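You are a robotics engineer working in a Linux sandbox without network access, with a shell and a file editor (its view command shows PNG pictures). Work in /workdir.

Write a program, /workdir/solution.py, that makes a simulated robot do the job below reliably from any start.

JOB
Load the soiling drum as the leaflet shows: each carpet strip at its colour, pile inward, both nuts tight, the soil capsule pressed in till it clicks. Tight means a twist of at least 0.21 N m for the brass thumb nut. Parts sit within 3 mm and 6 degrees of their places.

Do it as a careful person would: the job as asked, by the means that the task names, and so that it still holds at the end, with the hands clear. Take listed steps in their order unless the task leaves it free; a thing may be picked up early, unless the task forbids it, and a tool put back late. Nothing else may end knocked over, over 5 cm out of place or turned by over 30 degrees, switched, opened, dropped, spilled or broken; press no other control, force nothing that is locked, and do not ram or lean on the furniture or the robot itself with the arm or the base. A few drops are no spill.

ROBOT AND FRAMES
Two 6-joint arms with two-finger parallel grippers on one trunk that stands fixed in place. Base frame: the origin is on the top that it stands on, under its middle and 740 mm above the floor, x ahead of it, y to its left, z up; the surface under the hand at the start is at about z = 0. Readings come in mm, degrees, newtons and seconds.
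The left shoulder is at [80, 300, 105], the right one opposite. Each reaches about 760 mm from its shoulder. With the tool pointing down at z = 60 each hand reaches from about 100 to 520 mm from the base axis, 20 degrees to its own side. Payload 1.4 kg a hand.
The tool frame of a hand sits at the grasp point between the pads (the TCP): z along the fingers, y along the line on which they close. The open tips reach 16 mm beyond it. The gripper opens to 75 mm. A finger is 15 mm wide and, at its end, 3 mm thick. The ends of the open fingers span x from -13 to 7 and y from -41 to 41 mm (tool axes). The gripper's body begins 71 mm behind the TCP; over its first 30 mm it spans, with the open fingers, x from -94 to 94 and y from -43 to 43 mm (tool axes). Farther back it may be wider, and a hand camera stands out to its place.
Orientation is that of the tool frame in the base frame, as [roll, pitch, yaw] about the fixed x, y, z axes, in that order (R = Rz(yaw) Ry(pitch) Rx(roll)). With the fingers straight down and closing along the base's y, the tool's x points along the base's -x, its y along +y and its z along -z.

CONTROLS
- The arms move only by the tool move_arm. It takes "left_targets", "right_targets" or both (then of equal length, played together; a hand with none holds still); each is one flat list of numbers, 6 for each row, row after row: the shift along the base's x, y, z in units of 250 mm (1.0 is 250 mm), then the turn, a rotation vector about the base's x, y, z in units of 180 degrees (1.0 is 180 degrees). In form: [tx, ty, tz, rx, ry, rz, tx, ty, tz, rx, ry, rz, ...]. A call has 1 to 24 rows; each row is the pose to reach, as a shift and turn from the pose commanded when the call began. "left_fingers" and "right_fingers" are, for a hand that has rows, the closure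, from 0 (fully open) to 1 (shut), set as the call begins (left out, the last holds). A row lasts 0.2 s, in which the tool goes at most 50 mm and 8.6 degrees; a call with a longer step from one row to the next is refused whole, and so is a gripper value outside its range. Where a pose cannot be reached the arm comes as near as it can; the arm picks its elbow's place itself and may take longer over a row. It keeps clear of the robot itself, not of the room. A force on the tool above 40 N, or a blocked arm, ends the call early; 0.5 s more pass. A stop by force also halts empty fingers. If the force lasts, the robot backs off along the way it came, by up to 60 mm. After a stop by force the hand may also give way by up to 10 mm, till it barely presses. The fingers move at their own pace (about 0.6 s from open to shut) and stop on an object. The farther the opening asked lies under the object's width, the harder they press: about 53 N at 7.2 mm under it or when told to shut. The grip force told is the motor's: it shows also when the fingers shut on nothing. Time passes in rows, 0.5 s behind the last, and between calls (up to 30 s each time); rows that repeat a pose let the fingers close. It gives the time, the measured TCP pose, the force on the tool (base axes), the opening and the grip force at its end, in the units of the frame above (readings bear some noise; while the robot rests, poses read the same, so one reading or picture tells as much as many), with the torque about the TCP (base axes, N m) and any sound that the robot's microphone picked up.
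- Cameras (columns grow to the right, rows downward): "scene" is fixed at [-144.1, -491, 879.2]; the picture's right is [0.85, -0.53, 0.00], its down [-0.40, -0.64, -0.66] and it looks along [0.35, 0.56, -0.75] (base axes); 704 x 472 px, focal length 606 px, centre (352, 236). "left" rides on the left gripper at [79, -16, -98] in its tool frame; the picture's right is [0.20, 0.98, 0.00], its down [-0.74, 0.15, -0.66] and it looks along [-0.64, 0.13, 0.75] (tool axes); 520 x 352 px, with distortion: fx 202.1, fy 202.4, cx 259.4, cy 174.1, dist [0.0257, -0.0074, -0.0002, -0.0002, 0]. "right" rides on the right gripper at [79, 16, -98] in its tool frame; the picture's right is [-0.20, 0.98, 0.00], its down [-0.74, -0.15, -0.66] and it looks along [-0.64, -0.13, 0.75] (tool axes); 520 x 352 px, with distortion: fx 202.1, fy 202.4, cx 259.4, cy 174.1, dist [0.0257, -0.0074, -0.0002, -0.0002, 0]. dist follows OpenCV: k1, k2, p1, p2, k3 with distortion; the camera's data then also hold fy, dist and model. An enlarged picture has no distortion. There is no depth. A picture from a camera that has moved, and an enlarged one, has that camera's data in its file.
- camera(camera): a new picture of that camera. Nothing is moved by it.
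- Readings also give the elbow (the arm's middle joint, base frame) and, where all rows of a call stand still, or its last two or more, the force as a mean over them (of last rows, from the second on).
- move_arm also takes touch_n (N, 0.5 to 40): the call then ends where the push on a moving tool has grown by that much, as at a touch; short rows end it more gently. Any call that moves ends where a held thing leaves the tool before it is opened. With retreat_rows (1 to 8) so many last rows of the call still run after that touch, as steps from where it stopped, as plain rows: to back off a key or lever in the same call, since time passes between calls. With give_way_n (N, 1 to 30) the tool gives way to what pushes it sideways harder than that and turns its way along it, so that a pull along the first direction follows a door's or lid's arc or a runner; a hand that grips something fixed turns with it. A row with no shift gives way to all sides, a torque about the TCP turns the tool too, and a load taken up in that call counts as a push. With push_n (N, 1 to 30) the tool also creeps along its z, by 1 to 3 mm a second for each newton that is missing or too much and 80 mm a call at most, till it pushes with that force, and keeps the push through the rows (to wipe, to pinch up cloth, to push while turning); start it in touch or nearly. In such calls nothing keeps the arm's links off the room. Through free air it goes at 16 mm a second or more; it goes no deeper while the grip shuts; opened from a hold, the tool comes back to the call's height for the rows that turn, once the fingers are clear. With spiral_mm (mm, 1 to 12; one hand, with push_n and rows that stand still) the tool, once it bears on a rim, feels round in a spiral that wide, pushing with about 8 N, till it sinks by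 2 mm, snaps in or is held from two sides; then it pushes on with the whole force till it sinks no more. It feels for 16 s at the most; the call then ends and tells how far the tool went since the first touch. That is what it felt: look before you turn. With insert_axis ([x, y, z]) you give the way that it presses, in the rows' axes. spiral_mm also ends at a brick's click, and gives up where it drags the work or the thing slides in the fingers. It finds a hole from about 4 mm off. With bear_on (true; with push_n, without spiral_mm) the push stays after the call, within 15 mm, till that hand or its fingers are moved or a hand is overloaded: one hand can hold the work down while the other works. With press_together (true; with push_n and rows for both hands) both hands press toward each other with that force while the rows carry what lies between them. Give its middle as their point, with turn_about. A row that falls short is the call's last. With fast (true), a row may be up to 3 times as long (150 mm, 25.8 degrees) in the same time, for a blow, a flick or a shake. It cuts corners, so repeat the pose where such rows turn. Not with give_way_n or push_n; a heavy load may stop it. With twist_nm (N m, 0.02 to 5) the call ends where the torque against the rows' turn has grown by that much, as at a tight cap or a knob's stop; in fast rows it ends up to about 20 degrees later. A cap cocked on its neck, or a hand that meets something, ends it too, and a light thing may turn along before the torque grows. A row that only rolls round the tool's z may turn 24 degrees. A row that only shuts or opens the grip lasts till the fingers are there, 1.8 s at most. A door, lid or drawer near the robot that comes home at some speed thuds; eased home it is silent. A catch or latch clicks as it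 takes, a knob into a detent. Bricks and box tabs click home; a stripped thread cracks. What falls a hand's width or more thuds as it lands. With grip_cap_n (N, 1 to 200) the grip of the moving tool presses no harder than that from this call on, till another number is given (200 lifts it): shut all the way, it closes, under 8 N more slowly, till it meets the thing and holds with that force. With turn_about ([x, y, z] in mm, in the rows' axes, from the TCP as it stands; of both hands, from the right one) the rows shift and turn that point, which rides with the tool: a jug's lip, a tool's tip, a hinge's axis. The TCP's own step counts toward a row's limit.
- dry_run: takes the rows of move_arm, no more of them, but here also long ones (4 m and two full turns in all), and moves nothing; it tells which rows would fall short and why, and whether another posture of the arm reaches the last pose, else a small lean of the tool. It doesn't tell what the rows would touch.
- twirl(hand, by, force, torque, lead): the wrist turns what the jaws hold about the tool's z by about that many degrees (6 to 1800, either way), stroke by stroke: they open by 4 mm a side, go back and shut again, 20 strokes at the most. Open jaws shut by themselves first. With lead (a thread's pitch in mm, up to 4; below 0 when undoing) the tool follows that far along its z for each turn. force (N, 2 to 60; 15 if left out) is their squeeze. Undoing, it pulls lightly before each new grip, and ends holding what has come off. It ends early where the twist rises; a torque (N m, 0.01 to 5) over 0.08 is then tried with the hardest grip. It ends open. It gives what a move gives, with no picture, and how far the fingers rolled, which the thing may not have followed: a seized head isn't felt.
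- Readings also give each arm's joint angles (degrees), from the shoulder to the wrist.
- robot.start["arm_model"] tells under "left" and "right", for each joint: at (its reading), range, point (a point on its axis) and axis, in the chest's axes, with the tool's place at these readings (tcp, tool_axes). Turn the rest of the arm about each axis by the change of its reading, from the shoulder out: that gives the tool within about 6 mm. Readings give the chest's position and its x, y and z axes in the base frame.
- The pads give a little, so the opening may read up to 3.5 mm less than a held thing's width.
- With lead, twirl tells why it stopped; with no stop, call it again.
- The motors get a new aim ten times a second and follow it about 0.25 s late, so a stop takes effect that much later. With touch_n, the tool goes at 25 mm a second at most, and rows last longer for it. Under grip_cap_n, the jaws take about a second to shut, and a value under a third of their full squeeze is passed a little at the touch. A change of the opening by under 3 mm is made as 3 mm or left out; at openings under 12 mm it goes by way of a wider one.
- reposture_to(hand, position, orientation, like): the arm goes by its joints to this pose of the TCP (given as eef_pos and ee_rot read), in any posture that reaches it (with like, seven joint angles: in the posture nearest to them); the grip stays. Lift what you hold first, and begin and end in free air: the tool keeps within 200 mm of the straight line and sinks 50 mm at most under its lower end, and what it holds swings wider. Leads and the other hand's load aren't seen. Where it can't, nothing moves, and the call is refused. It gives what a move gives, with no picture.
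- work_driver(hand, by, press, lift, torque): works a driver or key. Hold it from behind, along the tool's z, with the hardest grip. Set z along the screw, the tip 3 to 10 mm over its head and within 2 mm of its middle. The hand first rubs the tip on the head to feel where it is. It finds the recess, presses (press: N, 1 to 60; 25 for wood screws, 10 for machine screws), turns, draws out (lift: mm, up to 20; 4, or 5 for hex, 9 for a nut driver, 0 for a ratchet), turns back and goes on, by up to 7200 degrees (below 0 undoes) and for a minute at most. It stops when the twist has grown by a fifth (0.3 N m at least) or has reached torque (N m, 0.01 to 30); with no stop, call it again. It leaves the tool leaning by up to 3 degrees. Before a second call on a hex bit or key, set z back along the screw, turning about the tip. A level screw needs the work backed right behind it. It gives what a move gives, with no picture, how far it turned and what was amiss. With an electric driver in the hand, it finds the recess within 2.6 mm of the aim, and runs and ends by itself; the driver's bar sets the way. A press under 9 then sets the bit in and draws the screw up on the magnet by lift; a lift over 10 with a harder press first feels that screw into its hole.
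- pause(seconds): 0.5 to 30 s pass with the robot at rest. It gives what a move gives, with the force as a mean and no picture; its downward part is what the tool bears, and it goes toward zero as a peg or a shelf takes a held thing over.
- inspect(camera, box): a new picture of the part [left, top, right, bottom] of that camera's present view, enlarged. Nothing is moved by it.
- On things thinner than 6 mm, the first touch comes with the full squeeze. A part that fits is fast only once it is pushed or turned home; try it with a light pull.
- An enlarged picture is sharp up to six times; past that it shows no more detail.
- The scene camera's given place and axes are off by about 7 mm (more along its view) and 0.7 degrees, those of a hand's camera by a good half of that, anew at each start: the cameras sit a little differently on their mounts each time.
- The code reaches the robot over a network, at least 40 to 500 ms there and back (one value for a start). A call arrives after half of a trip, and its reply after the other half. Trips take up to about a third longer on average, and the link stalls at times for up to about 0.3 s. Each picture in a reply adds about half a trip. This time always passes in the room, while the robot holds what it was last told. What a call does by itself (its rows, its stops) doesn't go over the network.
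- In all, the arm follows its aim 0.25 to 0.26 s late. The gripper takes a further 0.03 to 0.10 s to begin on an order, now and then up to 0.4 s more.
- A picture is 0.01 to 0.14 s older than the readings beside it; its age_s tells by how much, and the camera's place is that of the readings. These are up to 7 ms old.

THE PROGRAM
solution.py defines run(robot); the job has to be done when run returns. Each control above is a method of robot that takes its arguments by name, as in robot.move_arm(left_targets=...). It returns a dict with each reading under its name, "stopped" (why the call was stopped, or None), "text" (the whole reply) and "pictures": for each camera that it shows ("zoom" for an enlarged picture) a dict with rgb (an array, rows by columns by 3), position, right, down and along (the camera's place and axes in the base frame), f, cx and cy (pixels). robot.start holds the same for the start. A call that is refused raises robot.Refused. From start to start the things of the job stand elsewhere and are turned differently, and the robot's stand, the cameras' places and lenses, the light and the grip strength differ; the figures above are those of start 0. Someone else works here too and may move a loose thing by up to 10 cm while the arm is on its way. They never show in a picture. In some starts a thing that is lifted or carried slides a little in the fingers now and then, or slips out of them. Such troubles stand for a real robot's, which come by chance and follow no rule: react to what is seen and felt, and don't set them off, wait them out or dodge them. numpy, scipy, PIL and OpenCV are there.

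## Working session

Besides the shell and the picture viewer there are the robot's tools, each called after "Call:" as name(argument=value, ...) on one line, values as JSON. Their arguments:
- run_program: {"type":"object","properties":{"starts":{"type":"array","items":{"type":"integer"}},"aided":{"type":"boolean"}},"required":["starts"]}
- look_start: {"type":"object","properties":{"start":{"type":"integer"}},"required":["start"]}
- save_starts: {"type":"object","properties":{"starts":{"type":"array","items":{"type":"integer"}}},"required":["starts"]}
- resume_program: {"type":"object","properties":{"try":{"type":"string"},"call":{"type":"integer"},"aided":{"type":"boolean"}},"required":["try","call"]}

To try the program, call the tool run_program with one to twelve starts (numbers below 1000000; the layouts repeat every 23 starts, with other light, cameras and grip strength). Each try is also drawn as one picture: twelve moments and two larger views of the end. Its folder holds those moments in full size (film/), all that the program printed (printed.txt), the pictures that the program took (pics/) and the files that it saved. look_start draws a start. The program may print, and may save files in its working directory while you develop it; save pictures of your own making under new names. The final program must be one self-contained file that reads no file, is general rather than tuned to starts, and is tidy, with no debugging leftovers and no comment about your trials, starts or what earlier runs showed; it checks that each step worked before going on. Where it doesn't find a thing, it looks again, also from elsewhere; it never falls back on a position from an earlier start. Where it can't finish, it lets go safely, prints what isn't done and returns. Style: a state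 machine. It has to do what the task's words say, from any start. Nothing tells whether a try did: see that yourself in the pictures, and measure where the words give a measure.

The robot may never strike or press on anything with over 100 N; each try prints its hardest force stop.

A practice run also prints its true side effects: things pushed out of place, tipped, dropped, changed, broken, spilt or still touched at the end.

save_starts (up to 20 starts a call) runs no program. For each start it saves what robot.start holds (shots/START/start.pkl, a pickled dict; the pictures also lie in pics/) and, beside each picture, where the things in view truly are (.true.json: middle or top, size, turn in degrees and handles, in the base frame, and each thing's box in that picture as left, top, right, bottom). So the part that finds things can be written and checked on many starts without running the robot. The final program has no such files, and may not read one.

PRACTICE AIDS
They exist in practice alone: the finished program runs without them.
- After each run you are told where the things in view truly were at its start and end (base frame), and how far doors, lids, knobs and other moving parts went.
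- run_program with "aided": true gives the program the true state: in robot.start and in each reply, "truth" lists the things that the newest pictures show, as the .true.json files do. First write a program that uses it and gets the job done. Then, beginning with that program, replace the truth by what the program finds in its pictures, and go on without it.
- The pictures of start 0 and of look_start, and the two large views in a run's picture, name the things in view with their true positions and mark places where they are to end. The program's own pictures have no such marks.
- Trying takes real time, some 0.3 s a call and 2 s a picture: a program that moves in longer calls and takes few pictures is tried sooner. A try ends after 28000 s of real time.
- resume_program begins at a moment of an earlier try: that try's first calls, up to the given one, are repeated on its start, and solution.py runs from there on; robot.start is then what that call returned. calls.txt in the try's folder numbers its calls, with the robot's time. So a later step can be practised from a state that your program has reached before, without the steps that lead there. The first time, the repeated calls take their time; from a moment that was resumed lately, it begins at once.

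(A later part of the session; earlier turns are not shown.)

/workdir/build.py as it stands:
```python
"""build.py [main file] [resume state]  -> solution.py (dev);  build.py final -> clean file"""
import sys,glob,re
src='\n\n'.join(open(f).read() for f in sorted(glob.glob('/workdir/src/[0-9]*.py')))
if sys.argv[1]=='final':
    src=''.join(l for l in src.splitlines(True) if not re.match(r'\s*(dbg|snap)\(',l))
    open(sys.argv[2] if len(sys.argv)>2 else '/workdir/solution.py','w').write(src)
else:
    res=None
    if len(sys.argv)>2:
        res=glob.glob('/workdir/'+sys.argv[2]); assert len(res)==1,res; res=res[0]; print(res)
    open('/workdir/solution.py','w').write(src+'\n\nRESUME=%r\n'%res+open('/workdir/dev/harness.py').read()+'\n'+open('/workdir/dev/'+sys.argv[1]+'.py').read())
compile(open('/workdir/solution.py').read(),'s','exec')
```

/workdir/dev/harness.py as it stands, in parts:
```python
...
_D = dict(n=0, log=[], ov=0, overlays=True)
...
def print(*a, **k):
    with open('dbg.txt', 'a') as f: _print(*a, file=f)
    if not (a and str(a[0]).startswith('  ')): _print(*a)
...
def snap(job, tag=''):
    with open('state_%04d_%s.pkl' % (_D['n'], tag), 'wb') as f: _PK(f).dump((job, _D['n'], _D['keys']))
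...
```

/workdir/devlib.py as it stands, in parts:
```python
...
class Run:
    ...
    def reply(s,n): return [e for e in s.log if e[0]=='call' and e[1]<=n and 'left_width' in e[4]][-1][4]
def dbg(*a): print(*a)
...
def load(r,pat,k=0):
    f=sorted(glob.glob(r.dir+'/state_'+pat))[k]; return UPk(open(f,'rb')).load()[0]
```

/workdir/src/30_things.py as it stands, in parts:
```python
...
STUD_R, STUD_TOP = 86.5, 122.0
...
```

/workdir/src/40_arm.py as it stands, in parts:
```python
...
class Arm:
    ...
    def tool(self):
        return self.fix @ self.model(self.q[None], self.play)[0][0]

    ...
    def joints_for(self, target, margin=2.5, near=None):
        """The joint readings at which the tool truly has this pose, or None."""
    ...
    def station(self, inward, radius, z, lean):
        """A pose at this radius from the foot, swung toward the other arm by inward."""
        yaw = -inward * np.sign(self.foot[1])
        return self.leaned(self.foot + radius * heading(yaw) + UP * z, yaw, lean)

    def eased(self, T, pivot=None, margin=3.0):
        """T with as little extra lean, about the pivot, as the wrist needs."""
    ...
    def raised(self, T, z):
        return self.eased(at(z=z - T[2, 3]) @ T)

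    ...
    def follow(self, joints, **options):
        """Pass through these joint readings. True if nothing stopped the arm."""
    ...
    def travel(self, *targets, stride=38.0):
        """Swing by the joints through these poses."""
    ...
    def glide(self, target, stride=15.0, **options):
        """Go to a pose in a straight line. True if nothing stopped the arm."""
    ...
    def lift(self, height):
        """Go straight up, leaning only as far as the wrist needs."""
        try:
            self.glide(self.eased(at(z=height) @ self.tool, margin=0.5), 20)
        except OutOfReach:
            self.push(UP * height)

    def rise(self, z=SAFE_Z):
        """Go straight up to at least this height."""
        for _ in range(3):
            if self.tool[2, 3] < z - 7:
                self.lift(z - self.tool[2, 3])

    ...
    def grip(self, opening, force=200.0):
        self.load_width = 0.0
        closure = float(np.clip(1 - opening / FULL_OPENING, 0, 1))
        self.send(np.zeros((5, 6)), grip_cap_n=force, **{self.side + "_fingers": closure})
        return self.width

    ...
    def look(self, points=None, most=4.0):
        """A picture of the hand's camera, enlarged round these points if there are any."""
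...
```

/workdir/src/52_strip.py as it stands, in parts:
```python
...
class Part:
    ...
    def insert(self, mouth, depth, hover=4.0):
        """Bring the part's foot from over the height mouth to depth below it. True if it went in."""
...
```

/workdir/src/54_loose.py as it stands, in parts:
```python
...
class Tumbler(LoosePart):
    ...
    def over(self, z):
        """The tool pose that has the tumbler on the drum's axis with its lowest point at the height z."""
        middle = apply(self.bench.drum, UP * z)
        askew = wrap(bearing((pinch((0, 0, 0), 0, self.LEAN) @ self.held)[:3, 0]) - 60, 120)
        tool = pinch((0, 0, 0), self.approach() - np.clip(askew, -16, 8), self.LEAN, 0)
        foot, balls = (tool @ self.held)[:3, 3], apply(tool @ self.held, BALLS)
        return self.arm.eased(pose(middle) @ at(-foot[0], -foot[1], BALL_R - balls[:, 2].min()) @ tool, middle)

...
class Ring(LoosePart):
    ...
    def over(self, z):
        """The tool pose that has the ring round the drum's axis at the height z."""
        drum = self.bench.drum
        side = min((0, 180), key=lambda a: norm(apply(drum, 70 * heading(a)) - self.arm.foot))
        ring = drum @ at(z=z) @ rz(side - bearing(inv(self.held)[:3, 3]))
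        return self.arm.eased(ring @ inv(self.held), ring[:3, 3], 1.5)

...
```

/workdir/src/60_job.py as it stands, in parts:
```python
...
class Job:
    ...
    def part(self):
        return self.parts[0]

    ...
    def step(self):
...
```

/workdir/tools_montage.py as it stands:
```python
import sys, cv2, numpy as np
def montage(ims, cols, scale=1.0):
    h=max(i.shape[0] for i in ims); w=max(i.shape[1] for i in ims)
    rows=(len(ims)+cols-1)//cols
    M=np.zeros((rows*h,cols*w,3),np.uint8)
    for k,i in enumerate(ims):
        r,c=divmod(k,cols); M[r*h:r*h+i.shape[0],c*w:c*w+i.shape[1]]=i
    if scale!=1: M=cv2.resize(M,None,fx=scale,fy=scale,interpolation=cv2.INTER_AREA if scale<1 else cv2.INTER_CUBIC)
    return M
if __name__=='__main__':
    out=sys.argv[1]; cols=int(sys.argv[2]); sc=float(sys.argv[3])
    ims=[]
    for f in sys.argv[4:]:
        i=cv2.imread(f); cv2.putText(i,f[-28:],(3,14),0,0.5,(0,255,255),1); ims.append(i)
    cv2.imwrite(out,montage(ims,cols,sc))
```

Call:
run_program(starts=[400,401,402,403,404,405,406,407,408,409], aided=true)

```text
start 400: the program ran to its end; ended at 1156 s after 667 calls; force stops 0; side effects: none; picture: runs/049_start400/film.png
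truly, at the start (base frame, mm): cream carpet strip middle [312.0, 285.0, 48.0], turned -90.0 degrees; red carpet strip middle [312.0, 375.0, 48.0], turned -90.0 degrees; cream carpet strip middle [358.0, 285.0, 48.0], turned -90.0 degrees; red carpet strip middle [358.0, 375.0, 48.0], turned -90.0 degrees; cream carpet strip middle [404.0, 285.0, 48.0], turned -90.0 degrees; red carpet strip middle [404.0, 375.0, 48.0], turned -90.0 degrees; studded tumbler middle [84.0, -112.0, 19.0], turned -71.0 degrees; orange seal ring middle [386.0, 530.0, 8.0], turned -91.0 degrees; clear drum lid middle [369.0, -138.0, 17.0], turned -93.0 degrees; brass thumb nut middle [140.0, 25.0, 10.0], turned -106.0 degrees; brass thumb nut middle [121.0, -41.0, 10.0], turned -110.0 degrees; soil capsule middle [240.0, 440.0, 34.0], turned -90.0 degrees; notebook middle [575.0, -370.0, 7.0], turned -86.0 degrees; soiling drum middle [295.0, 110.0, 61.0], turned -90.0 degrees; leaflet middle [588.0, 110.0, 133.0], turned -90.0 degrees
truly, at the end (base frame, mm): cream carpet strip middle [270.0, 66.0, 49.0], turned 150.0 degrees; red carpet strip middle [244.0, 111.0, 49.0], turned 90.0 degrees; cream carpet strip middle [269.0, 154.0, 49.0], turned 30.0 degrees; red carpet strip middle [320.0, 65.0, 49.0], turned -150.0 degrees; cream carpet strip middle [346.0, 110.0, 49.0], turned -90.0 degrees; red carpet strip middle [321.0, 154.0, 49.0], turned -30.0 degrees; studded tumbler middle [296.0, 108.0, 25.0], turned 29.0 degrees; orange seal ring middle [295.0, 109.0, 86.0], turned -166.0 degrees; clear drum lid middle [295.0, 111.0, 111.0], turned -90.0 degrees; brass thumb nut middle [295.0, 23.0, 112.0], turned -96.0 degrees; brass thumb nut middle [295.0, 197.0, 112.0], turned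 -120.0 degrees; soil capsule middle [240.0, 440.0, 34.0], turned -90.0 degrees; soiling drum middle [295.0, 110.0, 61.0], turned -90.0 degrees; notebook middle [575.0, -370.0, 7.0], turned -86.0 degrees; leaflet middle [588.0, 110.0, 133.0], turned -90.0 degrees
DROP tumbler -1 [  82. -136.   40.]
tumbler, check: it is not in its place
DROP seal ring 0.01 [394. 502. 160.]
seal ring, check: it is not in its place
DROP lid -1 [ 358. -175.   84.]
lid, check: it is not in its place
DROP thumb nut 2 0.06 [145.  -4. 155.]
thumb nut 2, check: it is not in its place
real 1699 s cpu 39 s calls 667 robot 1155 s

start 401: the program ran to its end; ended at 938 s after 612 calls; force stops 0; side effects: none; picture: runs/049_start401/film.png
truly, at the start (base frame, mm): cream carpet strip middle [312.0, 285.0, 48.0], turned -90.0 degrees; red carpet strip middle [312.0, 375.0, 48.0], turned -90.0 degrees; cream carpet strip middle [358.0, 285.0, 48.0], turned -90.0 degrees; red carpet strip middle [358.0, 375.0, 48.0], turned -90.0 degrees; cream carpet strip middle [404.0, 285.0, 48.0], turned -90.0 degrees; red carpet strip middle [404.0, 375.0, 48.0], turned -90.0 degrees; studded tumbler middle [115.0, -108.0, 19.0], turned -79.0 degrees; orange seal ring middle [376.0, 513.0, 8.0], turned -94.0 degrees; clear drum lid middle [365.0, -140.0, 17.0], turned -90.0 degrees; brass thumb nut middle [192.0, -60.0, 10.0], turned -55.0 degrees; brass thumb nut middle [206.0, -115.0, 10.0], turned -90.0 degrees; soil capsule middle [240.0, 440.0, 34.0], turned -90.0 degrees; notebook middle [575.0, -370.0, 7.0], turned -86.0 degrees; soiling drum middle [295.0, 110.0, 61.0], turned -90.0 degrees; leaflet middle [585.0, 107.0, 133.0], turned -89.0 degrees
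truly, at the end (base frame, mm): cream carpet strip middle [269.0, 66.0, 49.0], turned 150.0 degrees; red carpet strip middle [244.0, 111.0, 49.0], turned 90.0 degrees; cream carpet strip middle [270.0, 155.0, 49.0], turned 31.0 degrees; red carpet strip middle [320.0, 65.0, 49.0], turned -150.0 degrees; cream carpet strip middle [346.0, 110.0, 49.0], turned -90.0 degrees; red carpet strip middle [321.0, 154.0, 49.0], turned -30.0 degrees; studded tumbler middle [294.0, 111.0, 25.0], turned -8.0 degrees; orange seal ring middle [404.0, 467.0, 23.0], turned -80.0 degrees; clear drum lid middle [365.0, -140.0, 17.0], turned -90.0 degrees; brass thumb nut middle [192.0, -60.0, 10.0], turned -55.0 degrees; brass thumb nut middle [206.0, -115.0, 10.0], turned -90.0 degrees; soil capsule middle [240.0, 440.0, 34.0], turned -90.0 degrees; soiling drum middle [295.0, 110.0, 61.0], turned -90.0 degrees; notebook middle [575.0, -370.0, 7.0], turned -86.0 degrees; leaflet middle [585.0, 107.0, 133.0], turned -89.0 degrees
DROP tumbler -1 [ 137. -132.   55.]
tumbler, check: it is not in its place
DROP seal ring 0.07 [372. 476. 152.]
seal ring, check: it is not in its place
seal ring, find: it is not found
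seal ring, find: it is not found
seal ring, find: it is not found
seal ring, find: it is not found
seal ring, find: it is not found
seal ring, find: it is not found
Not done: seal ring, lid, thumb nut 1, thumb nut 2, soil capsule
real 1294 s cpu 35 s calls 612 robot 938 s

start 402: the program ran to its end; ended at 494 s after 343 calls; force stops 0; side effects: none; picture: runs/049_start402/film.png
truly, at the start (base frame, mm): cream carpet strip middle [312.0, 285.0, 48.0], turned -90.0 degrees; red carpet strip middle [312.0, 375.0, 48.0], turned -90.0 degrees; cream carpet strip middle [358.0, 285.0, 48.0], turned -90.0 degrees; red carpet strip middle [358.0, 375.0, 48.0], turned -90.0 degrees; cream carpet strip middle [404.0, 285.0, 48.0], turned -90.0 degrees; red carpet strip middle [404.0, 375.0, 48.0], turned -90.0 degrees; studded tumbler middle [213.0, -250.0, 19.0], turned -82.0 degrees; orange seal ring middle [301.0, 572.0, 8.0], turned -69.0 degrees; clear drum lid middle [365.0, -140.0, 17.0], turned -90.0 degrees; brass thumb nut middle [168.0, -65.0, 10.0], turned -77.0 degrees; brass thumb nut middle [109.0, -127.0, 10.0], turned -85.0 degrees; soil capsule middle [240.0, 440.0, 34.0], turned -90.0 degrees; leaflet middle [566.0, 196.0, 133.0], turned -89.0 degrees; notebook middle [575.0, -370.0, 7.0], turned -86.0 degrees; soiling drum middle [295.0, 110.0, 61.0], turned -90.0 degrees
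truly, at the end (base frame, mm): cream carpet strip middle [269.0, 66.0, 49.0], turned 150.0 degrees; red carpet strip middle [244.0, 111.0, 49.0], turned 90.0 degrees; cream carpet strip middle [269.0, 154.0, 49.0], turned 30.0 degrees; red carpet strip middle [321.0, 66.0, 49.0], turned -150.0 degrees; cream carpet strip middle [346.0, 111.0, 49.0], turned -90.0 degrees; red carpet strip middle [321.0, 154.0, 49.0], turned -30.0 degrees; studded tumbler middle [171.0, -281.0, 22.0], turned -114.0 degrees; orange seal ring middle [301.0, 572.0, 8.0], turned -69.0 degrees; clear drum lid middle [365.0, -140.0, 17.0], turned -90.0 degrees; brass thumb nut middle [168.0, -65.0, 10.0], turned -77.0 degrees; brass thumb nut middle [109.0, -127.0, 10.0], turned -85.0 degrees; soil capsule middle [240.0, 440.0, 34.0], turned -90.0 degrees; soiling drum middle [295.0, 110.0, 61.0], turned -90.0 degrees; notebook middle [575.0, -370.0, 7.0], turned -86.0 degrees; leaflet middle [566.0, 196.0, 133.0], turned -89.0 degrees
DROP tumbler 0.31 [ 285. -170.  177.]
tumbler, check: it is not in its place
tumbler, draw_out: it is no longer where it was
tumbler, find: a place is out of the right arm's reach
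tumbler, find: a place is out of the right arm's reach
tumbler, draw_out: it is no longer where it was
tumbler, find: a place is out of the right arm's reach
tumbler, draw_out: it is no longer where it was
Not done: tumbler, seal ring, lid, thumb nut 1, thumb nut 2, soil capsule
real 836 s cpu 32 s calls 343 robot 494 s

start 403: the program ran to its end; ended at 610 s after 404 calls; force stops 0; side effects: none; picture: runs/049_start403/film.png
truly, at the start (base frame, mm): cream carpet strip middle [312.0, 285.0, 48.0], turned -90.0 degrees; red carpet strip middle [312.0, 375.0, 48.0], turned -90.0 degrees; cream carpet strip middle [358.0, 285.0, 48.0], turned -90.0 degrees; red carpet strip middle [358.0, 375.0, 48.0], turned -90.0 degrees; cream carpet strip middle [404.0, 285.0, 48.0], turned -90.0 degrees; red carpet strip middle [404.0, 375.0, 48.0], turned -90.0 degrees; studded tumbler middle [185.0, -249.0, 19.0], turned -61.0 degrees; orange seal ring middle [420.0, 546.0, 8.0], turned -67.0 degrees; clear drum lid middle [371.0, -156.0, 17.0], turned -89.0 degrees; brass thumb nut middle [179.0, -65.0, 10.0], turned -74.0 degrees; brass thumb nut middle [87.0, -115.0, 10.0], turned -57.0 degrees; soil capsule middle [240.0, 440.0, 34.0], turned -90.0 degrees; notebook middle [575.0, -370.0, 7.0], turned -86.0 degrees; soiling drum middle [295.0, 110.0, 61.0], turned -90.0 degrees; leaflet middle [588.0, 110.0, 133.0], turned -90.0 degrees
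truly, at the end (base frame, mm): cream carpet strip middle [270.0, 65.0, 49.0], turned 150.0 degrees; red carpet strip middle [244.0, 109.0, 49.0], turned 90.0 degrees; cream carpet strip middle [269.0, 154.0, 49.0], turned 30.0 degrees; red carpet strip middle [320.0, 65.0, 49.0], turned -150.0 degrees; cream carpet strip middle [346.0, 110.0, 49.0], turned -90.0 degrees; red carpet strip middle [321.0, 154.0, 49.0], turned -30.0 degrees; studded tumbler middle [413.0, 43.0, 20.0], turned 8.0 degrees; orange seal ring middle [420.0, 546.0, 8.0], turned -67.0 degrees; clear drum lid middle [371.0, -156.0, 17.0], turned -89.0 degrees; brass thumb nut middle [179.0, -65.0, 10.0], turned -74.0 degrees; soil capsule middle [240.0, 440.0, 34.0], turned -90.0 degrees; soiling drum middle [295.0, 110.0, 61.0], turned -90.0 degrees; notebook middle [575.0, -370.0, 7.0], turned -86.0 degrees; leaflet middle [588.0, 110.0, 133.0], turned -90.0 degrees
DROP tumbler 0.16 [ 237. -210.  175.]
tumbler, check: it is not in its place
tumbler, find: it cannot be gripped where it lies
tumbler, find: it cannot be gripped where it lies
tumbler, find: it cannot be gripped where it lies
tumbler, find: it cannot be gripped where it lies
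tumbler, find: it cannot be gripped where it lies
tumbler, find: it cannot be gripped where it lies
Not done: tumbler, seal ring, lid, thumb nut 1, thumb nut 2, soil capsule
real 942 s cpu 27 s calls 404 robot 610 s

start 404: the program ran to its end; ended at 1014 s after 681 calls; force stops 0; side effects: none; picture: runs/049_start404/film.png
truly, at the start (base frame, mm): cream carpet strip middle [312.0, 285.0, 48.0], turned -90.0 degrees; red carpet strip middle [312.0, 375.0, 48.0], turned -90.0 degrees; cream carpet strip middle [358.0, 285.0, 48.0], turned -90.0 degrees; red carpet strip middle [358.0, 375.0, 48.0], turned -90.0 degrees; cream carpet strip middle [404.0, 285.0, 48.0], turned -90.0 degrees; red carpet strip middle [404.0, 375.0, 48.0], turned -90.0 degrees; studded tumbler middle [128.0, -149.0, 19.0], turned -94.0 degrees; orange seal ring middle [293.0, 562.0, 8.0], turned -88.0 degrees; clear drum lid middle [365.0, -140.0, 17.0], turned -90.0 degrees; brass thumb nut middle [146.0, 29.0, 10.0], turned -86.0 degrees; brass thumb nut middle [208.0, -58.0, 10.0], turned -92.0 degrees; soil capsule middle [240.0, 440.0, 34.0], turned -90.0 degrees; leaflet middle [552.0, 200.0, 133.0], turned -83.0 degrees; notebook middle [575.0, -370.0, 7.0], turned -86.0 degrees; soiling drum middle [295.0, 110.0, 61.0], turned -90.0 degrees
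truly, at the end (base frame, mm): cream carpet strip middle [269.0, 66.0, 49.0], turned 150.0 degrees; red carpet strip middle [244.0, 111.0, 49.0], turned 90.0 degrees; cream carpet strip middle [269.0, 154.0, 49.0], turned 30.0 degrees; red carpet strip middle [321.0, 65.0, 49.0], turned -150.0 degrees; cream carpet strip middle [346.0, 111.0, 49.0], turned -90.0 degrees; red carpet strip middle [321.0, 154.0, 49.0], turned -30.0 degrees; studded tumbler middle [294.0, 110.0, 26.0], turned -126.0 degrees; orange seal ring middle [295.0, 109.0, 86.0], turned -171.0 degrees; clear drum lid middle [295.0, 109.0, 111.0], turned -90.0 degrees; brass thumb nut middle [295.0, 23.0, 112.0], turned -99.0 degrees; brass thumb nut middle [295.0, 197.0, 112.0], turned -120.0 degrees; soil capsule middle [240.0, 440.0, 34.0], turned -90.0 degrees; soiling drum middle [295.0, 110.0, 61.0], turned -90.0 degrees; leaflet middle [552.0, 200.0, 133.0], turned -83.0 degrees; notebook middle [575.0, -370.0, 7.0], turned -86.0 degrees
DROP tumbler -1 [ 110. -140.   60.]
tumbler, check: it is not in its place
DROP seal ring -1 [312. 558.  51.]
seal ring, check: it is not in its place
DROP lid 0.2 [ 351. -104.  152.]
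lid, check: it is not in its place
DROP thumb nut 2 0.01 [140.  34. 155.]
thumb nut 2, check: it is not in its place
real 1672 s cpu 40 s calls 681 robot 1014 s

start 405: the program ran to its end; ended at 560 s after 344 calls; force stops 0; side effects: none; picture: runs/049_start405/film.png
truly, at the start (base frame, mm): cream carpet strip middle [312.0, 285.0, 48.0], turned -90.0 degrees; red carpet strip middle [312.0, 375.0, 48.0], turned -90.0 degrees; cream carpet strip middle [358.0, 285.0, 48.0], turned -90.0 degrees; red carpet strip middle [358.0, 375.0, 48.0], turned -90.0 degrees; cream carpet strip middle [404.0, 285.0, 48.0], turned -90.0 degrees; red carpet strip middle [404.0, 375.0, 48.0], turned -90.0 degrees; studded tumbler middle [163.0, -220.0, 19.0], turned -116.0 degrees; orange seal ring middle [362.0, 510.0, 8.0], turned -94.0 degrees; clear drum lid middle [376.0, -156.0, 17.0], turned -90.0 degrees; brass thumb nut middle [89.0, 2.0, 10.0], turned -67.0 degrees; brass thumb nut middle [228.0, -72.0, 10.0], turned -125.0 degrees; soil capsule middle [240.0, 440.0, 34.0], turned -90.0 degrees; leaflet middle [592.0, 180.0, 133.0], turned -90.0 degrees; notebook middle [575.0, -370.0, 7.0], turned -86.0 degrees; soiling drum middle [295.0, 110.0, 61.0], turned -90.0 degrees
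truly, at the end (base frame, mm): cream carpet strip middle [269.0, 66.0, 49.0], turned 150.0 degrees; red carpet strip middle [244.0, 110.0, 49.0], turned 90.0 degrees; cream carpet strip middle [270.0, 154.0, 49.0], turned 30.0 degrees; red carpet strip middle [320.0, 65.0, 49.0], turned -150.0 degrees; cream carpet strip middle [346.0, 110.0, 49.0], turned -90.0 degrees; red carpet strip middle [320.0, 154.0, 49.0], turned -30.0 degrees; studded tumbler middle [294.0, 111.0, 25.0], turned -92.0 degrees; orange seal ring middle [385.0, 398.0, 23.0], turned -123.0 degrees; clear drum lid middle [376.0, -156.0, 17.0], turned -90.0 degrees; brass thumb nut middle [89.0, 2.0, 10.0], turned -67.0 degrees; soil capsule middle [240.0, 440.0, 34.0], turned -90.0 degrees; soiling drum middle [295.0, 110.0, 61.0], turned -90.0 degrees; notebook middle [575.0, -370.0, 7.0], turned -86.0 degrees; leaflet middle [592.0, 180.0, 133.0], turned -90.0 degrees
DROP tumbler -1 [ 163. -213.   68.]
tumbler, check: it is not in its place
DROP seal ring 0.23 [387. 422. 156.]
seal ring, check: it is not in its place
seal ring, find: it cannot be gripped where it lies
seal ring, find: it cannot be gripped where it lies
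seal ring, find: it cannot be gripped where it lies
seal ring, find: it cannot be gripped where it lies
seal ring, find: it cannot be gripped where it lies
seal ring, find: it cannot be gripped where it lies
Not done: seal ring, lid, thumb nut 1, thumb nut 2, soil capsule
real 919 s cpu 29 s calls 344 robot 560 s

start 406: the program ran to its end; ended at 750 s after 597 calls; force stops 0; side effects: none; picture: runs/049_start406/film.png
truly, at the start (base frame, mm): cream carpet strip middle [312.0, 285.0, 48.0], turned -90.0 degrees; red carpet strip middle [312.0, 375.0, 48.0], turned -90.0 degrees; cream carpet strip middle [358.0, 285.0, 48.0], turned -90.0 degrees; red carpet strip middle [358.0, 375.0, 48.0], turned -90.0 degrees; cream carpet strip middle [404.0, 285.0, 48.0], turned -90.0 degrees; red carpet strip middle [404.0, 375.0, 48.0], turned -90.0 degrees; studded tumbler middle [138.0, -210.0, 19.0], turned -88.0 degrees; orange seal ring middle [393.0, 552.0, 8.0], turned -96.0 degrees; clear drum lid middle [375.0, -149.0, 17.0], turned -92.0 degrees; brass thumb nut middle [129.0, -18.0, 10.0], turned -54.0 degrees; brass thumb nut middle [232.0, -174.0, 10.0], turned -112.0 degrees; soil capsule middle [240.0, 440.0, 34.0], turned -90.0 degrees; notebook middle [575.0, -370.0, 7.0], turned -86.0 degrees; soiling drum middle [295.0, 110.0, 61.0], turned -90.0 degrees; leaflet middle [591.0, 135.0, 133.0], turned -90.0 degrees
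truly, at the end (base frame, mm): cream carpet strip middle [269.0, 66.0, 49.0], turned 150.0 degrees; red carpet strip middle [244.0, 110.0, 49.0], turned 90.0 degrees; cream carpet strip middle [269.0, 155.0, 49.0], turned 31.0 degrees; red carpet strip middle [320.0, 65.0, 49.0], turned -150.0 degrees; cream carpet strip middle [346.0, 111.0, 49.0], turned -90.0 degrees; red carpet strip middle [321.0, 154.0, 49.0], turned -30.0 degrees; studded tumbler middle [295.0, 109.0, 25.0], turned 30.0 degrees; orange seal ring middle [426.0, 455.0, 23.0], turned -105.0 degrees; clear drum lid middle [375.0, -149.0, 17.0], turned -92.0 degrees; brass thumb nut middle [129.0, -18.0, 10.0], turned -54.0 degrees; brass thumb nut middle [232.0, -174.0, 10.0], turned -112.0 degrees; soil capsule middle [240.0, 440.0, 34.0], turned -90.0 degrees; soiling drum middle [295.0, 110.0, 61.0], turned -90.0 degrees; notebook middle [575.0, -370.0, 7.0], turned -86.0 degrees; leaflet middle [591.0, 135.0, 133.0], turned -90.0 degrees
DROP tumbler -1 [ 159. -139.   63.]
tumbler, check: it is not in its place
DROP seal ring 0.18 [449. 433. 160.]
seal ring, check: it is not in its place
seal ring, find: it is not found
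seal ring, find: it is not found
seal ring, find: it is not found
seal ring, find: it is not found
seal ring, find: it is not found
seal ring, find: it is not found
Not done: seal ring, lid, thumb nut 1, thumb nut 2, soil capsule
real 1152 s cpu 33 s calls 597 robot 750 s

start 407: the program ran to its end; ended at 1460 s after 800 calls; force stops 1, the hardest at 40 N; side effects: so nut1 was dropped, not set down; so seal was dropped, not set down; so tumbler was dropped, not set down; picture: runs/049_start407/film.png
truly, at the start (base frame, mm): cream carpet strip middle [312.0, 285.0, 48.0], turned -90.0 degrees; red carpet strip middle [312.0, 375.0, 48.0], turned -90.0 degrees; cream carpet strip middle [358.0, 285.0, 48.0], turned -90.0 degrees; red carpet strip middle [358.0, 375.0, 48.0], turned -90.0 degrees; cream carpet strip middle [404.0, 285.0, 48.0], turned -90.0 degrees; red carpet strip middle [404.0, 375.0, 48.0], turned -90.0 degrees; studded tumbler middle [126.0, -91.0, 19.0], turned -128.0 degrees; orange seal ring middle [484.0, 533.0, 8.0], turned -109.0 degrees; clear drum lid middle [371.0, -138.0, 17.0], turned -88.0 degrees; brass thumb nut middle [213.0, -24.0, 10.0], turned -116.0 degrees; brass thumb nut middle [224.0, -130.0, 10.0], turned -95.0 degrees; notebook middle [575.0, -370.0, 7.0], turned -86.0 degrees; soiling drum middle [295.0, 110.0, 61.0], turned -90.0 degrees; leaflet middle [588.0, 117.0, 133.0], turned -89.0 degrees
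truly, at the end (base frame, mm): cream carpet strip middle [270.0, 66.0, 49.0], turned 150.0 degrees; red carpet strip middle [244.0, 111.0, 49.0], turned 90.0 degrees; cream carpet strip middle [269.0, 154.0, 49.0], turned 30.0 degrees; red carpet strip middle [320.0, 65.0, 49.0], turned -150.0 degrees; cream carpet strip middle [346.0, 109.0, 49.0], turned -90.0 degrees; red carpet strip middle [321.0, 154.0, 49.0], turned -30.0 degrees; studded tumbler middle [294.0, 111.0, 25.0], turned -23.0 degrees; orange seal ring middle [295.0, 109.0, 86.0], turned 113.0 degrees; clear drum lid middle [295.0, 109.0, 111.0], turned -90.0 degrees; brass thumb nut middle [295.0, 197.0, 112.0], turned -152.0 degrees; brass thumb nut middle [295.0, 23.0, 112.0], turned -36.0 degrees; soil capsule middle [240.0, 440.0, 34.0], turned -90.0 degrees; soiling drum middle [295.0, 110.0, 61.0], turned -90.0 degrees; notebook middle [575.0, -370.0, 7.0], turned -86.0 degrees
DROP tumbler 0.11 [153. -96. 138.]
tumbler, check: it is not in its place
DROP seal ring 0.26 [493. 368. 166.]
seal ring, check: it is not in its place
seal ring, pick: the left hand met something
seal ring, pick: the fingers met something
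seal ring, pick: the left arm was stopped on its way
seal ring, pick: the fingers met something
seal ring, pick: the left arm was stopped on its way
DROP lid -1 [ 368. -158.   57.]
lid, check: it is not in its place
DROP thumb nut 2 0.01 [ 226. -155.  153.]
thumb nut 2, check: it is not in its place
real 2001 s cpu 51 s calls 800 robot 1460 s

start 408: the program ran to its end; ended at 1383 s after 684 calls; force stops 0; side effects: none; picture: runs/049_start408/film.png
truly, at the start (base frame, mm): cream carpet strip middle [312.0, 285.0, 48.0], turned -90.0 degrees; red carpet strip middle [312.0, 375.0, 48.0], turned -90.0 degrees; cream carpet strip middle [358.0, 285.0, 48.0], turned -90.0 degrees; red carpet strip middle [358.0, 375.0, 48.0], turned -90.0 degrees; cream carpet strip middle [404.0, 285.0, 48.0], turned -90.0 degrees; red carpet strip middle [404.0, 375.0, 48.0], turned -90.0 degrees; studded tumbler middle [186.0, -214.0, 19.0], turned -90.0 degrees; orange seal ring middle [473.0, 529.0, 8.0], turned -73.0 degrees; clear drum lid middle [365.0, -140.0, 17.0], turned -90.0 degrees; brass thumb nut middle [185.0, -68.0, 10.0], turned -109.0 degrees; brass thumb nut middle [87.0, -45.0, 10.0], turned -72.0 degrees; soil capsule middle [240.0, 440.0, 34.0], turned -90.0 degrees; notebook middle [575.0, -370.0, 7.0], turned -86.0 degrees; soiling drum middle [295.0, 110.0, 61.0], turned -90.0 degrees; leaflet middle [582.0, 146.0, 133.0], turned -90.0 degrees
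truly, at the end (base frame, mm): cream carpet strip middle [269.0, 66.0, 49.0], turned 150.0 degrees; red carpet strip middle [244.0, 110.0, 49.0], turned 90.0 degrees; cream carpet strip middle [269.0, 154.0, 49.0], turned 30.0 degrees; red carpet strip middle [320.0, 66.0, 49.0], turned -150.0 degrees; cream carpet strip middle [346.0, 111.0, 49.0], turned -90.0 degrees; red carpet strip middle [320.0, 155.0, 49.0], turned -30.0 degrees; studded tumbler middle [295.0, 109.0, 25.0], turned 30.0 degrees; orange seal ring middle [295.0, 110.0, 86.0], turned -118.0 degrees; clear drum lid middle [295.0, 109.0, 111.0], turned -90.0 degrees; brass thumb nut middle [295.0, 23.0, 112.0], turned -70.0 degrees; brass thumb nut middle [295.0, 197.0, 112.0], turned -171.0 degrees; soil capsule middle [240.0, 440.0, 34.0], turned -90.0 degrees; soiling drum middle [295.0, 110.0, 61.0], turned -90.0 degrees; notebook middle [575.0, -370.0, 7.0], turned -86.0 degrees; leaflet middle [582.0, 146.0, 133.0], turned -90.0 degrees
DROP tumbler -1 [ 178. -219.   89.]
tumbler, check: it is not in its place
seal ring, pick: it is no longer where it was
DROP seal ring -1 [551. 501.  70.]
seal ring, check: it is not in its place
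DROP lid 0.06 [ 356. -138.  147.]
lid, check: it is not in its place
DROP thumb nut 2 0.04 [188. -68. 157.]
thumb nut 2, check: it is not in its place
real 1968 s cpu 43 s calls 684 robot 1382 s

start 409: the program ran to its end; ended at 864 s after 611 calls; force stops 0; side effects: none; picture: runs/049_start409/film.png
truly, at the start (base frame, mm): cream carpet strip middle [312.0, 285.0, 48.0], turned -90.0 degrees; red carpet strip middle [312.0, 375.0, 48.0], turned -90.0 degrees; cream carpet strip middle [358.0, 285.0, 48.0], turned -90.0 degrees; red carpet strip middle [358.0, 375.0, 48.0], turned -90.0 degrees; cream carpet strip middle [404.0, 285.0, 48.0], turned -90.0 degrees; red carpet strip middle [404.0, 375.0, 48.0], turned -90.0 degrees; studded tumbler middle [112.0, -163.0, 19.0], turned -83.0 degrees; orange seal ring middle [380.0, 523.0, 8.0], turned -96.0 degrees; clear drum lid middle [374.0, -133.0, 17.0], turned -89.0 degrees; brass thumb nut middle [93.0, 34.0, 10.0], turned -75.0 degrees; brass thumb nut middle [203.0, -28.0, 10.0], turned -123.0 degrees; soil capsule middle [240.0, 440.0, 34.0], turned -90.0 degrees; notebook middle [575.0, -370.0, 7.0], turned -86.0 degrees; soiling drum middle [295.0, 110.0, 61.0], turned -90.0 degrees; leaflet middle [588.0, 110.0, 133.0], turned -90.0 degrees
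truly, at the end (base frame, mm): cream carpet strip middle [269.0, 66.0, 49.0], turned 150.0 degrees; red carpet strip middle [244.0, 110.0, 49.0], turned 90.0 degrees; cream carpet strip middle [269.0, 154.0, 49.0], turned 30.0 degrees; red carpet strip middle [320.0, 66.0, 49.0], turned -150.0 degrees; cream carpet strip middle [346.0, 110.0, 49.0], turned -90.0 degrees; red carpet strip middle [320.0, 154.0, 49.0], turned -30.0 degrees; studded tumbler middle [293.0, 110.0, 26.0], turned -5.0 degrees; orange seal ring middle [414.0, 452.0, 23.0], turned -78.0 degrees; clear drum lid middle [374.0, -133.0, 17.0], turned -89.0 degrees; brass thumb nut middle [203.0, -28.0, 10.0], turned -123.0 degrees; soil capsule middle [240.0, 440.0, 34.0], turned -90.0 degrees; soiling drum middle [295.0, 110.0, 61.0], turned -90.0 degrees; notebook middle [575.0, -370.0, 7.0], turned -86.0 degrees; leaflet middle [588.0, 110.0, 133.0], turned -90.0 degrees
DROP tumbler -1 [ 211. -187.   77.]
tumbler, check: it is not in its place
DROP seal ring 0.11 [393. 464. 153.]
seal ring, check: it is not in its place
seal ring, find: it is not found
seal ring, find: it is not found
seal ring, find: it is not found
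seal ring, find: it is not found
seal ring, find: it is not found
seal ring, find: it is not found
Not done: seal ring, lid, thumb nut 1, thumb nut 2, soil capsule
real 1236 s cpu 35 s calls 611 robot 863 s
```

```bash
cd /workdir && cat devlib.py | head -60 && cat > dev/dropstrip.py <<'E'
def main(job):
    import random
    rnd=random.Random(int(abs(job.bench.reply['left_eef_pos'][2]*100+job.bench.reply['right_eef_pos'][2]*1000)))
    todo={'cream strip %d'%rnd.randint(1,3),'red strip %d'%rnd.randint(1,3)}
    while job.state!='end':
        if job.state=='place' and job.part.name in todo:
            p=job.part; arm=p.arm; todo.remove(p.name); b=job.bench
            u=rnd.random()
            if u<0.45:
                h=rnd.uniform(0,50); share=-h
                arm.lift(h); arm.load_width=0
                arm.glide(arm.raised(arm.tool,arm.tool[2,3]+40),20,left_fingers=0.7)
            else:
                arm.rise(185); arm.travel(arm.raised(arm.tool,p.carry_z))
                q=arm.joints_for(p.over(STUD_TOP+10),0.0); share=rnd.uniform(0,0.6)
                path=list(np.linspace(arm.q,q,11)[1:]); k=int(share*10)
                if k: arm.follow(path[:k])
                arm.load_width=0
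                arm.follow(path[k:k+3],left_fingers=0.7)
            arm.grip(0); arm.rise(222); p.held=None
            arm.grip(75)
            for st in ((35,260,200,10),(5,260,200,10),(-20,260,200,10),(20,180,190,16)):
                arm.travel(arm.eased(arm.station(*st))); arm.look()
                dbg('VIEW',[(t['name'][:5],np.round(t['centre']).tolist(),round(t['yaw']),round(t['tilt'])) for t in _D['truth'] if 'strip' in t['name'] and (abs(t['centre'][2]-48.5)>1.5 or t['tilt']>4)])
            print('DROP',p.name,round(share,2))
            snap(job,'dropped')
            job.parts.pop(0); job.state='find'
            if not todo: job.parts=[]; job.state='stop'
        job.step()
E
python3 build.py dropstrip; python3 - <<'E'
import sys; sys.path.insert(0,'/workdir')
import pickle
log=pickle.load(open('/workdir/runs/049_start401/log.pkl','rb'))
for e in log[::-1]:
    if e[0]=='call' and e[4].get('truth'):
        print(e[4]['truth'][0]); break
E
```

```text
import glob, pickle, sys, os
def source(parts=None):
    return '\n\n'.join(open(f).read() for f in sorted(glob.glob('/workdir/src/[0-9]*.py')))
exec(compile(source(),'core','exec'),globals())
np.set_printoptions(precision=2,suppress=True,linewidth=170)
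from tools_montage import montage
def save(path,rgb): cv2.imwrite(path,np.ascontiguousarray(np.clip(rgb,0,255).astype(np.uint8)[...,::-1]))
def draw(view,outline=None,sc=2,col=(0,255,0),im=None,gain=1,pts=None):
    if im is None: im=cv2.resize(np.clip(view.image*gain,0,255).astype(np.uint8),None,fx=sc,fy=sc,interpolation=cv2.INTER_CUBIC)
    P=outline[:,:3] if outline is not None else pts
    if P is not None:
      for u in view.project(P):
        if np.abs(u).max()<2000: cv2.circle(im,tuple(np.round(((u+.5)*sc-.5)*16).astype(int)),14,col,-1,cv2.LINE_AA,4)
    return im
def show(view,shape,T,**k): return draw(view,placed(T,shape(apply(inv(T),view.eye))),**k)
class Run:
    def __init__(s,name):
        s.dir=glob.glob('/workdir/runs/'+name+'*')[0]; s.log=pickle.load(open(s.dir+'/log.pkl','rb'))
        s.meta={e[1]:e for e in s.log if e[0]=='view'}
        files=sorted(f for f in glob.glob(s.dir+'/pics/*.png') if not os.path.basename(f).startswith('000'))
        ns=[e[1] for e in s.log if e[0]=='call' and e[2] in('camera','inspect')]
        s.files=dict(zip(ns[::-1],files[::-1]))
    def rgb(s,n): return cv2.imread(s.files[n])[...,::-1]
    def view(s,n):
        v=s._view(n); v.n=n; return v
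    def _view(s,n):
        e=s.meta[n]; return View(dict(e[3],rgb=s.rgb(n)),e[2])
    def reply(s,n): return [e for e in s.log if e[0]=='call' and e[1]<=n and 'left_width' in e[4]][-1][4]
def dbg(*a): print(*a)
def P6(T): return np.r_[T[:3, 3], turn_of(T)]
def label(im,t):
    im=np.ascontiguousarray(im); cv2.putText(im,str(t),(3,14),0,0.5,(255,255,0),1); return im
def ov(r,n,k=0):
    f=sorted(glob.glob(r.dir+'/ov_%04d*'%n))
    return label(cv2.imread(f[k])[...,::-1] if f else r.rgb(n),n)
def sheet(ims,cols=2,size=(520,352),path='v/a.png'):
    ims=[cv2.resize(np.ascontiguousarray(np.clip(i,0,255).astype(np.uint8)),size) for i in ims]
    while len(ims)%cols: ims.append(np.zeros_like(ims[0]))
    save(path,np.vstack([np.hstack(ims[i:i+cols]) for i in range(0,len(ims),cols)]))
def moves(r,side,a=0,b=1e9):
    for e in r.log:
        if e[0]=='call' and a<=e[1]<=b and side+'_width' in e[4] and e[2] not in('camera','inspect'):
            print(e[1],e[2][:5],len(e[3].get(side+'_targets',[]))//6,e[4]['t'],e[4][side+'_eef_pos'],e[4][side+'_ee_rot'],e[4][side+'_wrist_force'],e[4][side+'_torque'],e[4][side+'_width'],(e[4]['stopped'] or '')[:40])
def fitdims(vs,mk,p0,T,reach=(4,2,1,.6,.4),spread=(10,10,.1,.3,.3,30),each=True,prior=.05):
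    """each view gets its own xy shift; dims are shared"""
    p=np.array(p0,float); n=len(p); Ts=[T]*len(vs) if not isinstance(T,list) else list(T)
    for r in reach:
        for it in range(2):
            D=[]
            for i,v in enumerate(vs):
                f=Fit([(v,mk(p))],Ts[i],spread,(r,),contrast=5); Ts[i]=f.T
                eye=apply(inv(f.T),v.eye)
                D.append((eye,)+v.edges(placed(f.T,mk(p)(eye)),max(1.5,r*v.scale(f.T[:3,3])),5)+(f.share,))
            def res(q):
                return np.concatenate([((v.project(apply(Ts[i]@at(*q[n+2*i:n+2*i+2]),mk(q[:n])(d[0])[d[2],:3]))-d[3][d[2]])*d[4][d[2]]).sum(1) for i,(v,d) in enumerate(zip(vs,D))]+[(q[:n]-p0)*prior])
            q=least_squares(res,np.r_[p,np.zeros(2*len(vs))],loss='cauchy',f_scale=1).x; p=q[:n]; Ts=[Ts[i]@at(*q[n+2*i:n+2*i+2]) for i in range(len(vs))]
    print(p,[round(d[5],2) for d in D]); [print('   ',P6(t)) for t in Ts]
    return [show(v,mk(p),t,sc=1) for v,t in zip(vs,Ts)]
def fits(r,n): return [e for e in r.log if e[0]=='fit' and n in e[2]]
class UPk(pickle.Unpickler):
{'name': 'cream carpet strip', 'centre': [269.0, 66.0, 49.0], 'size': [50.0, 11.0, 86.0], 'yaw': 150.0, 'tilt': 0, 'foot_top_z': [6.0, 92.0]}
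```

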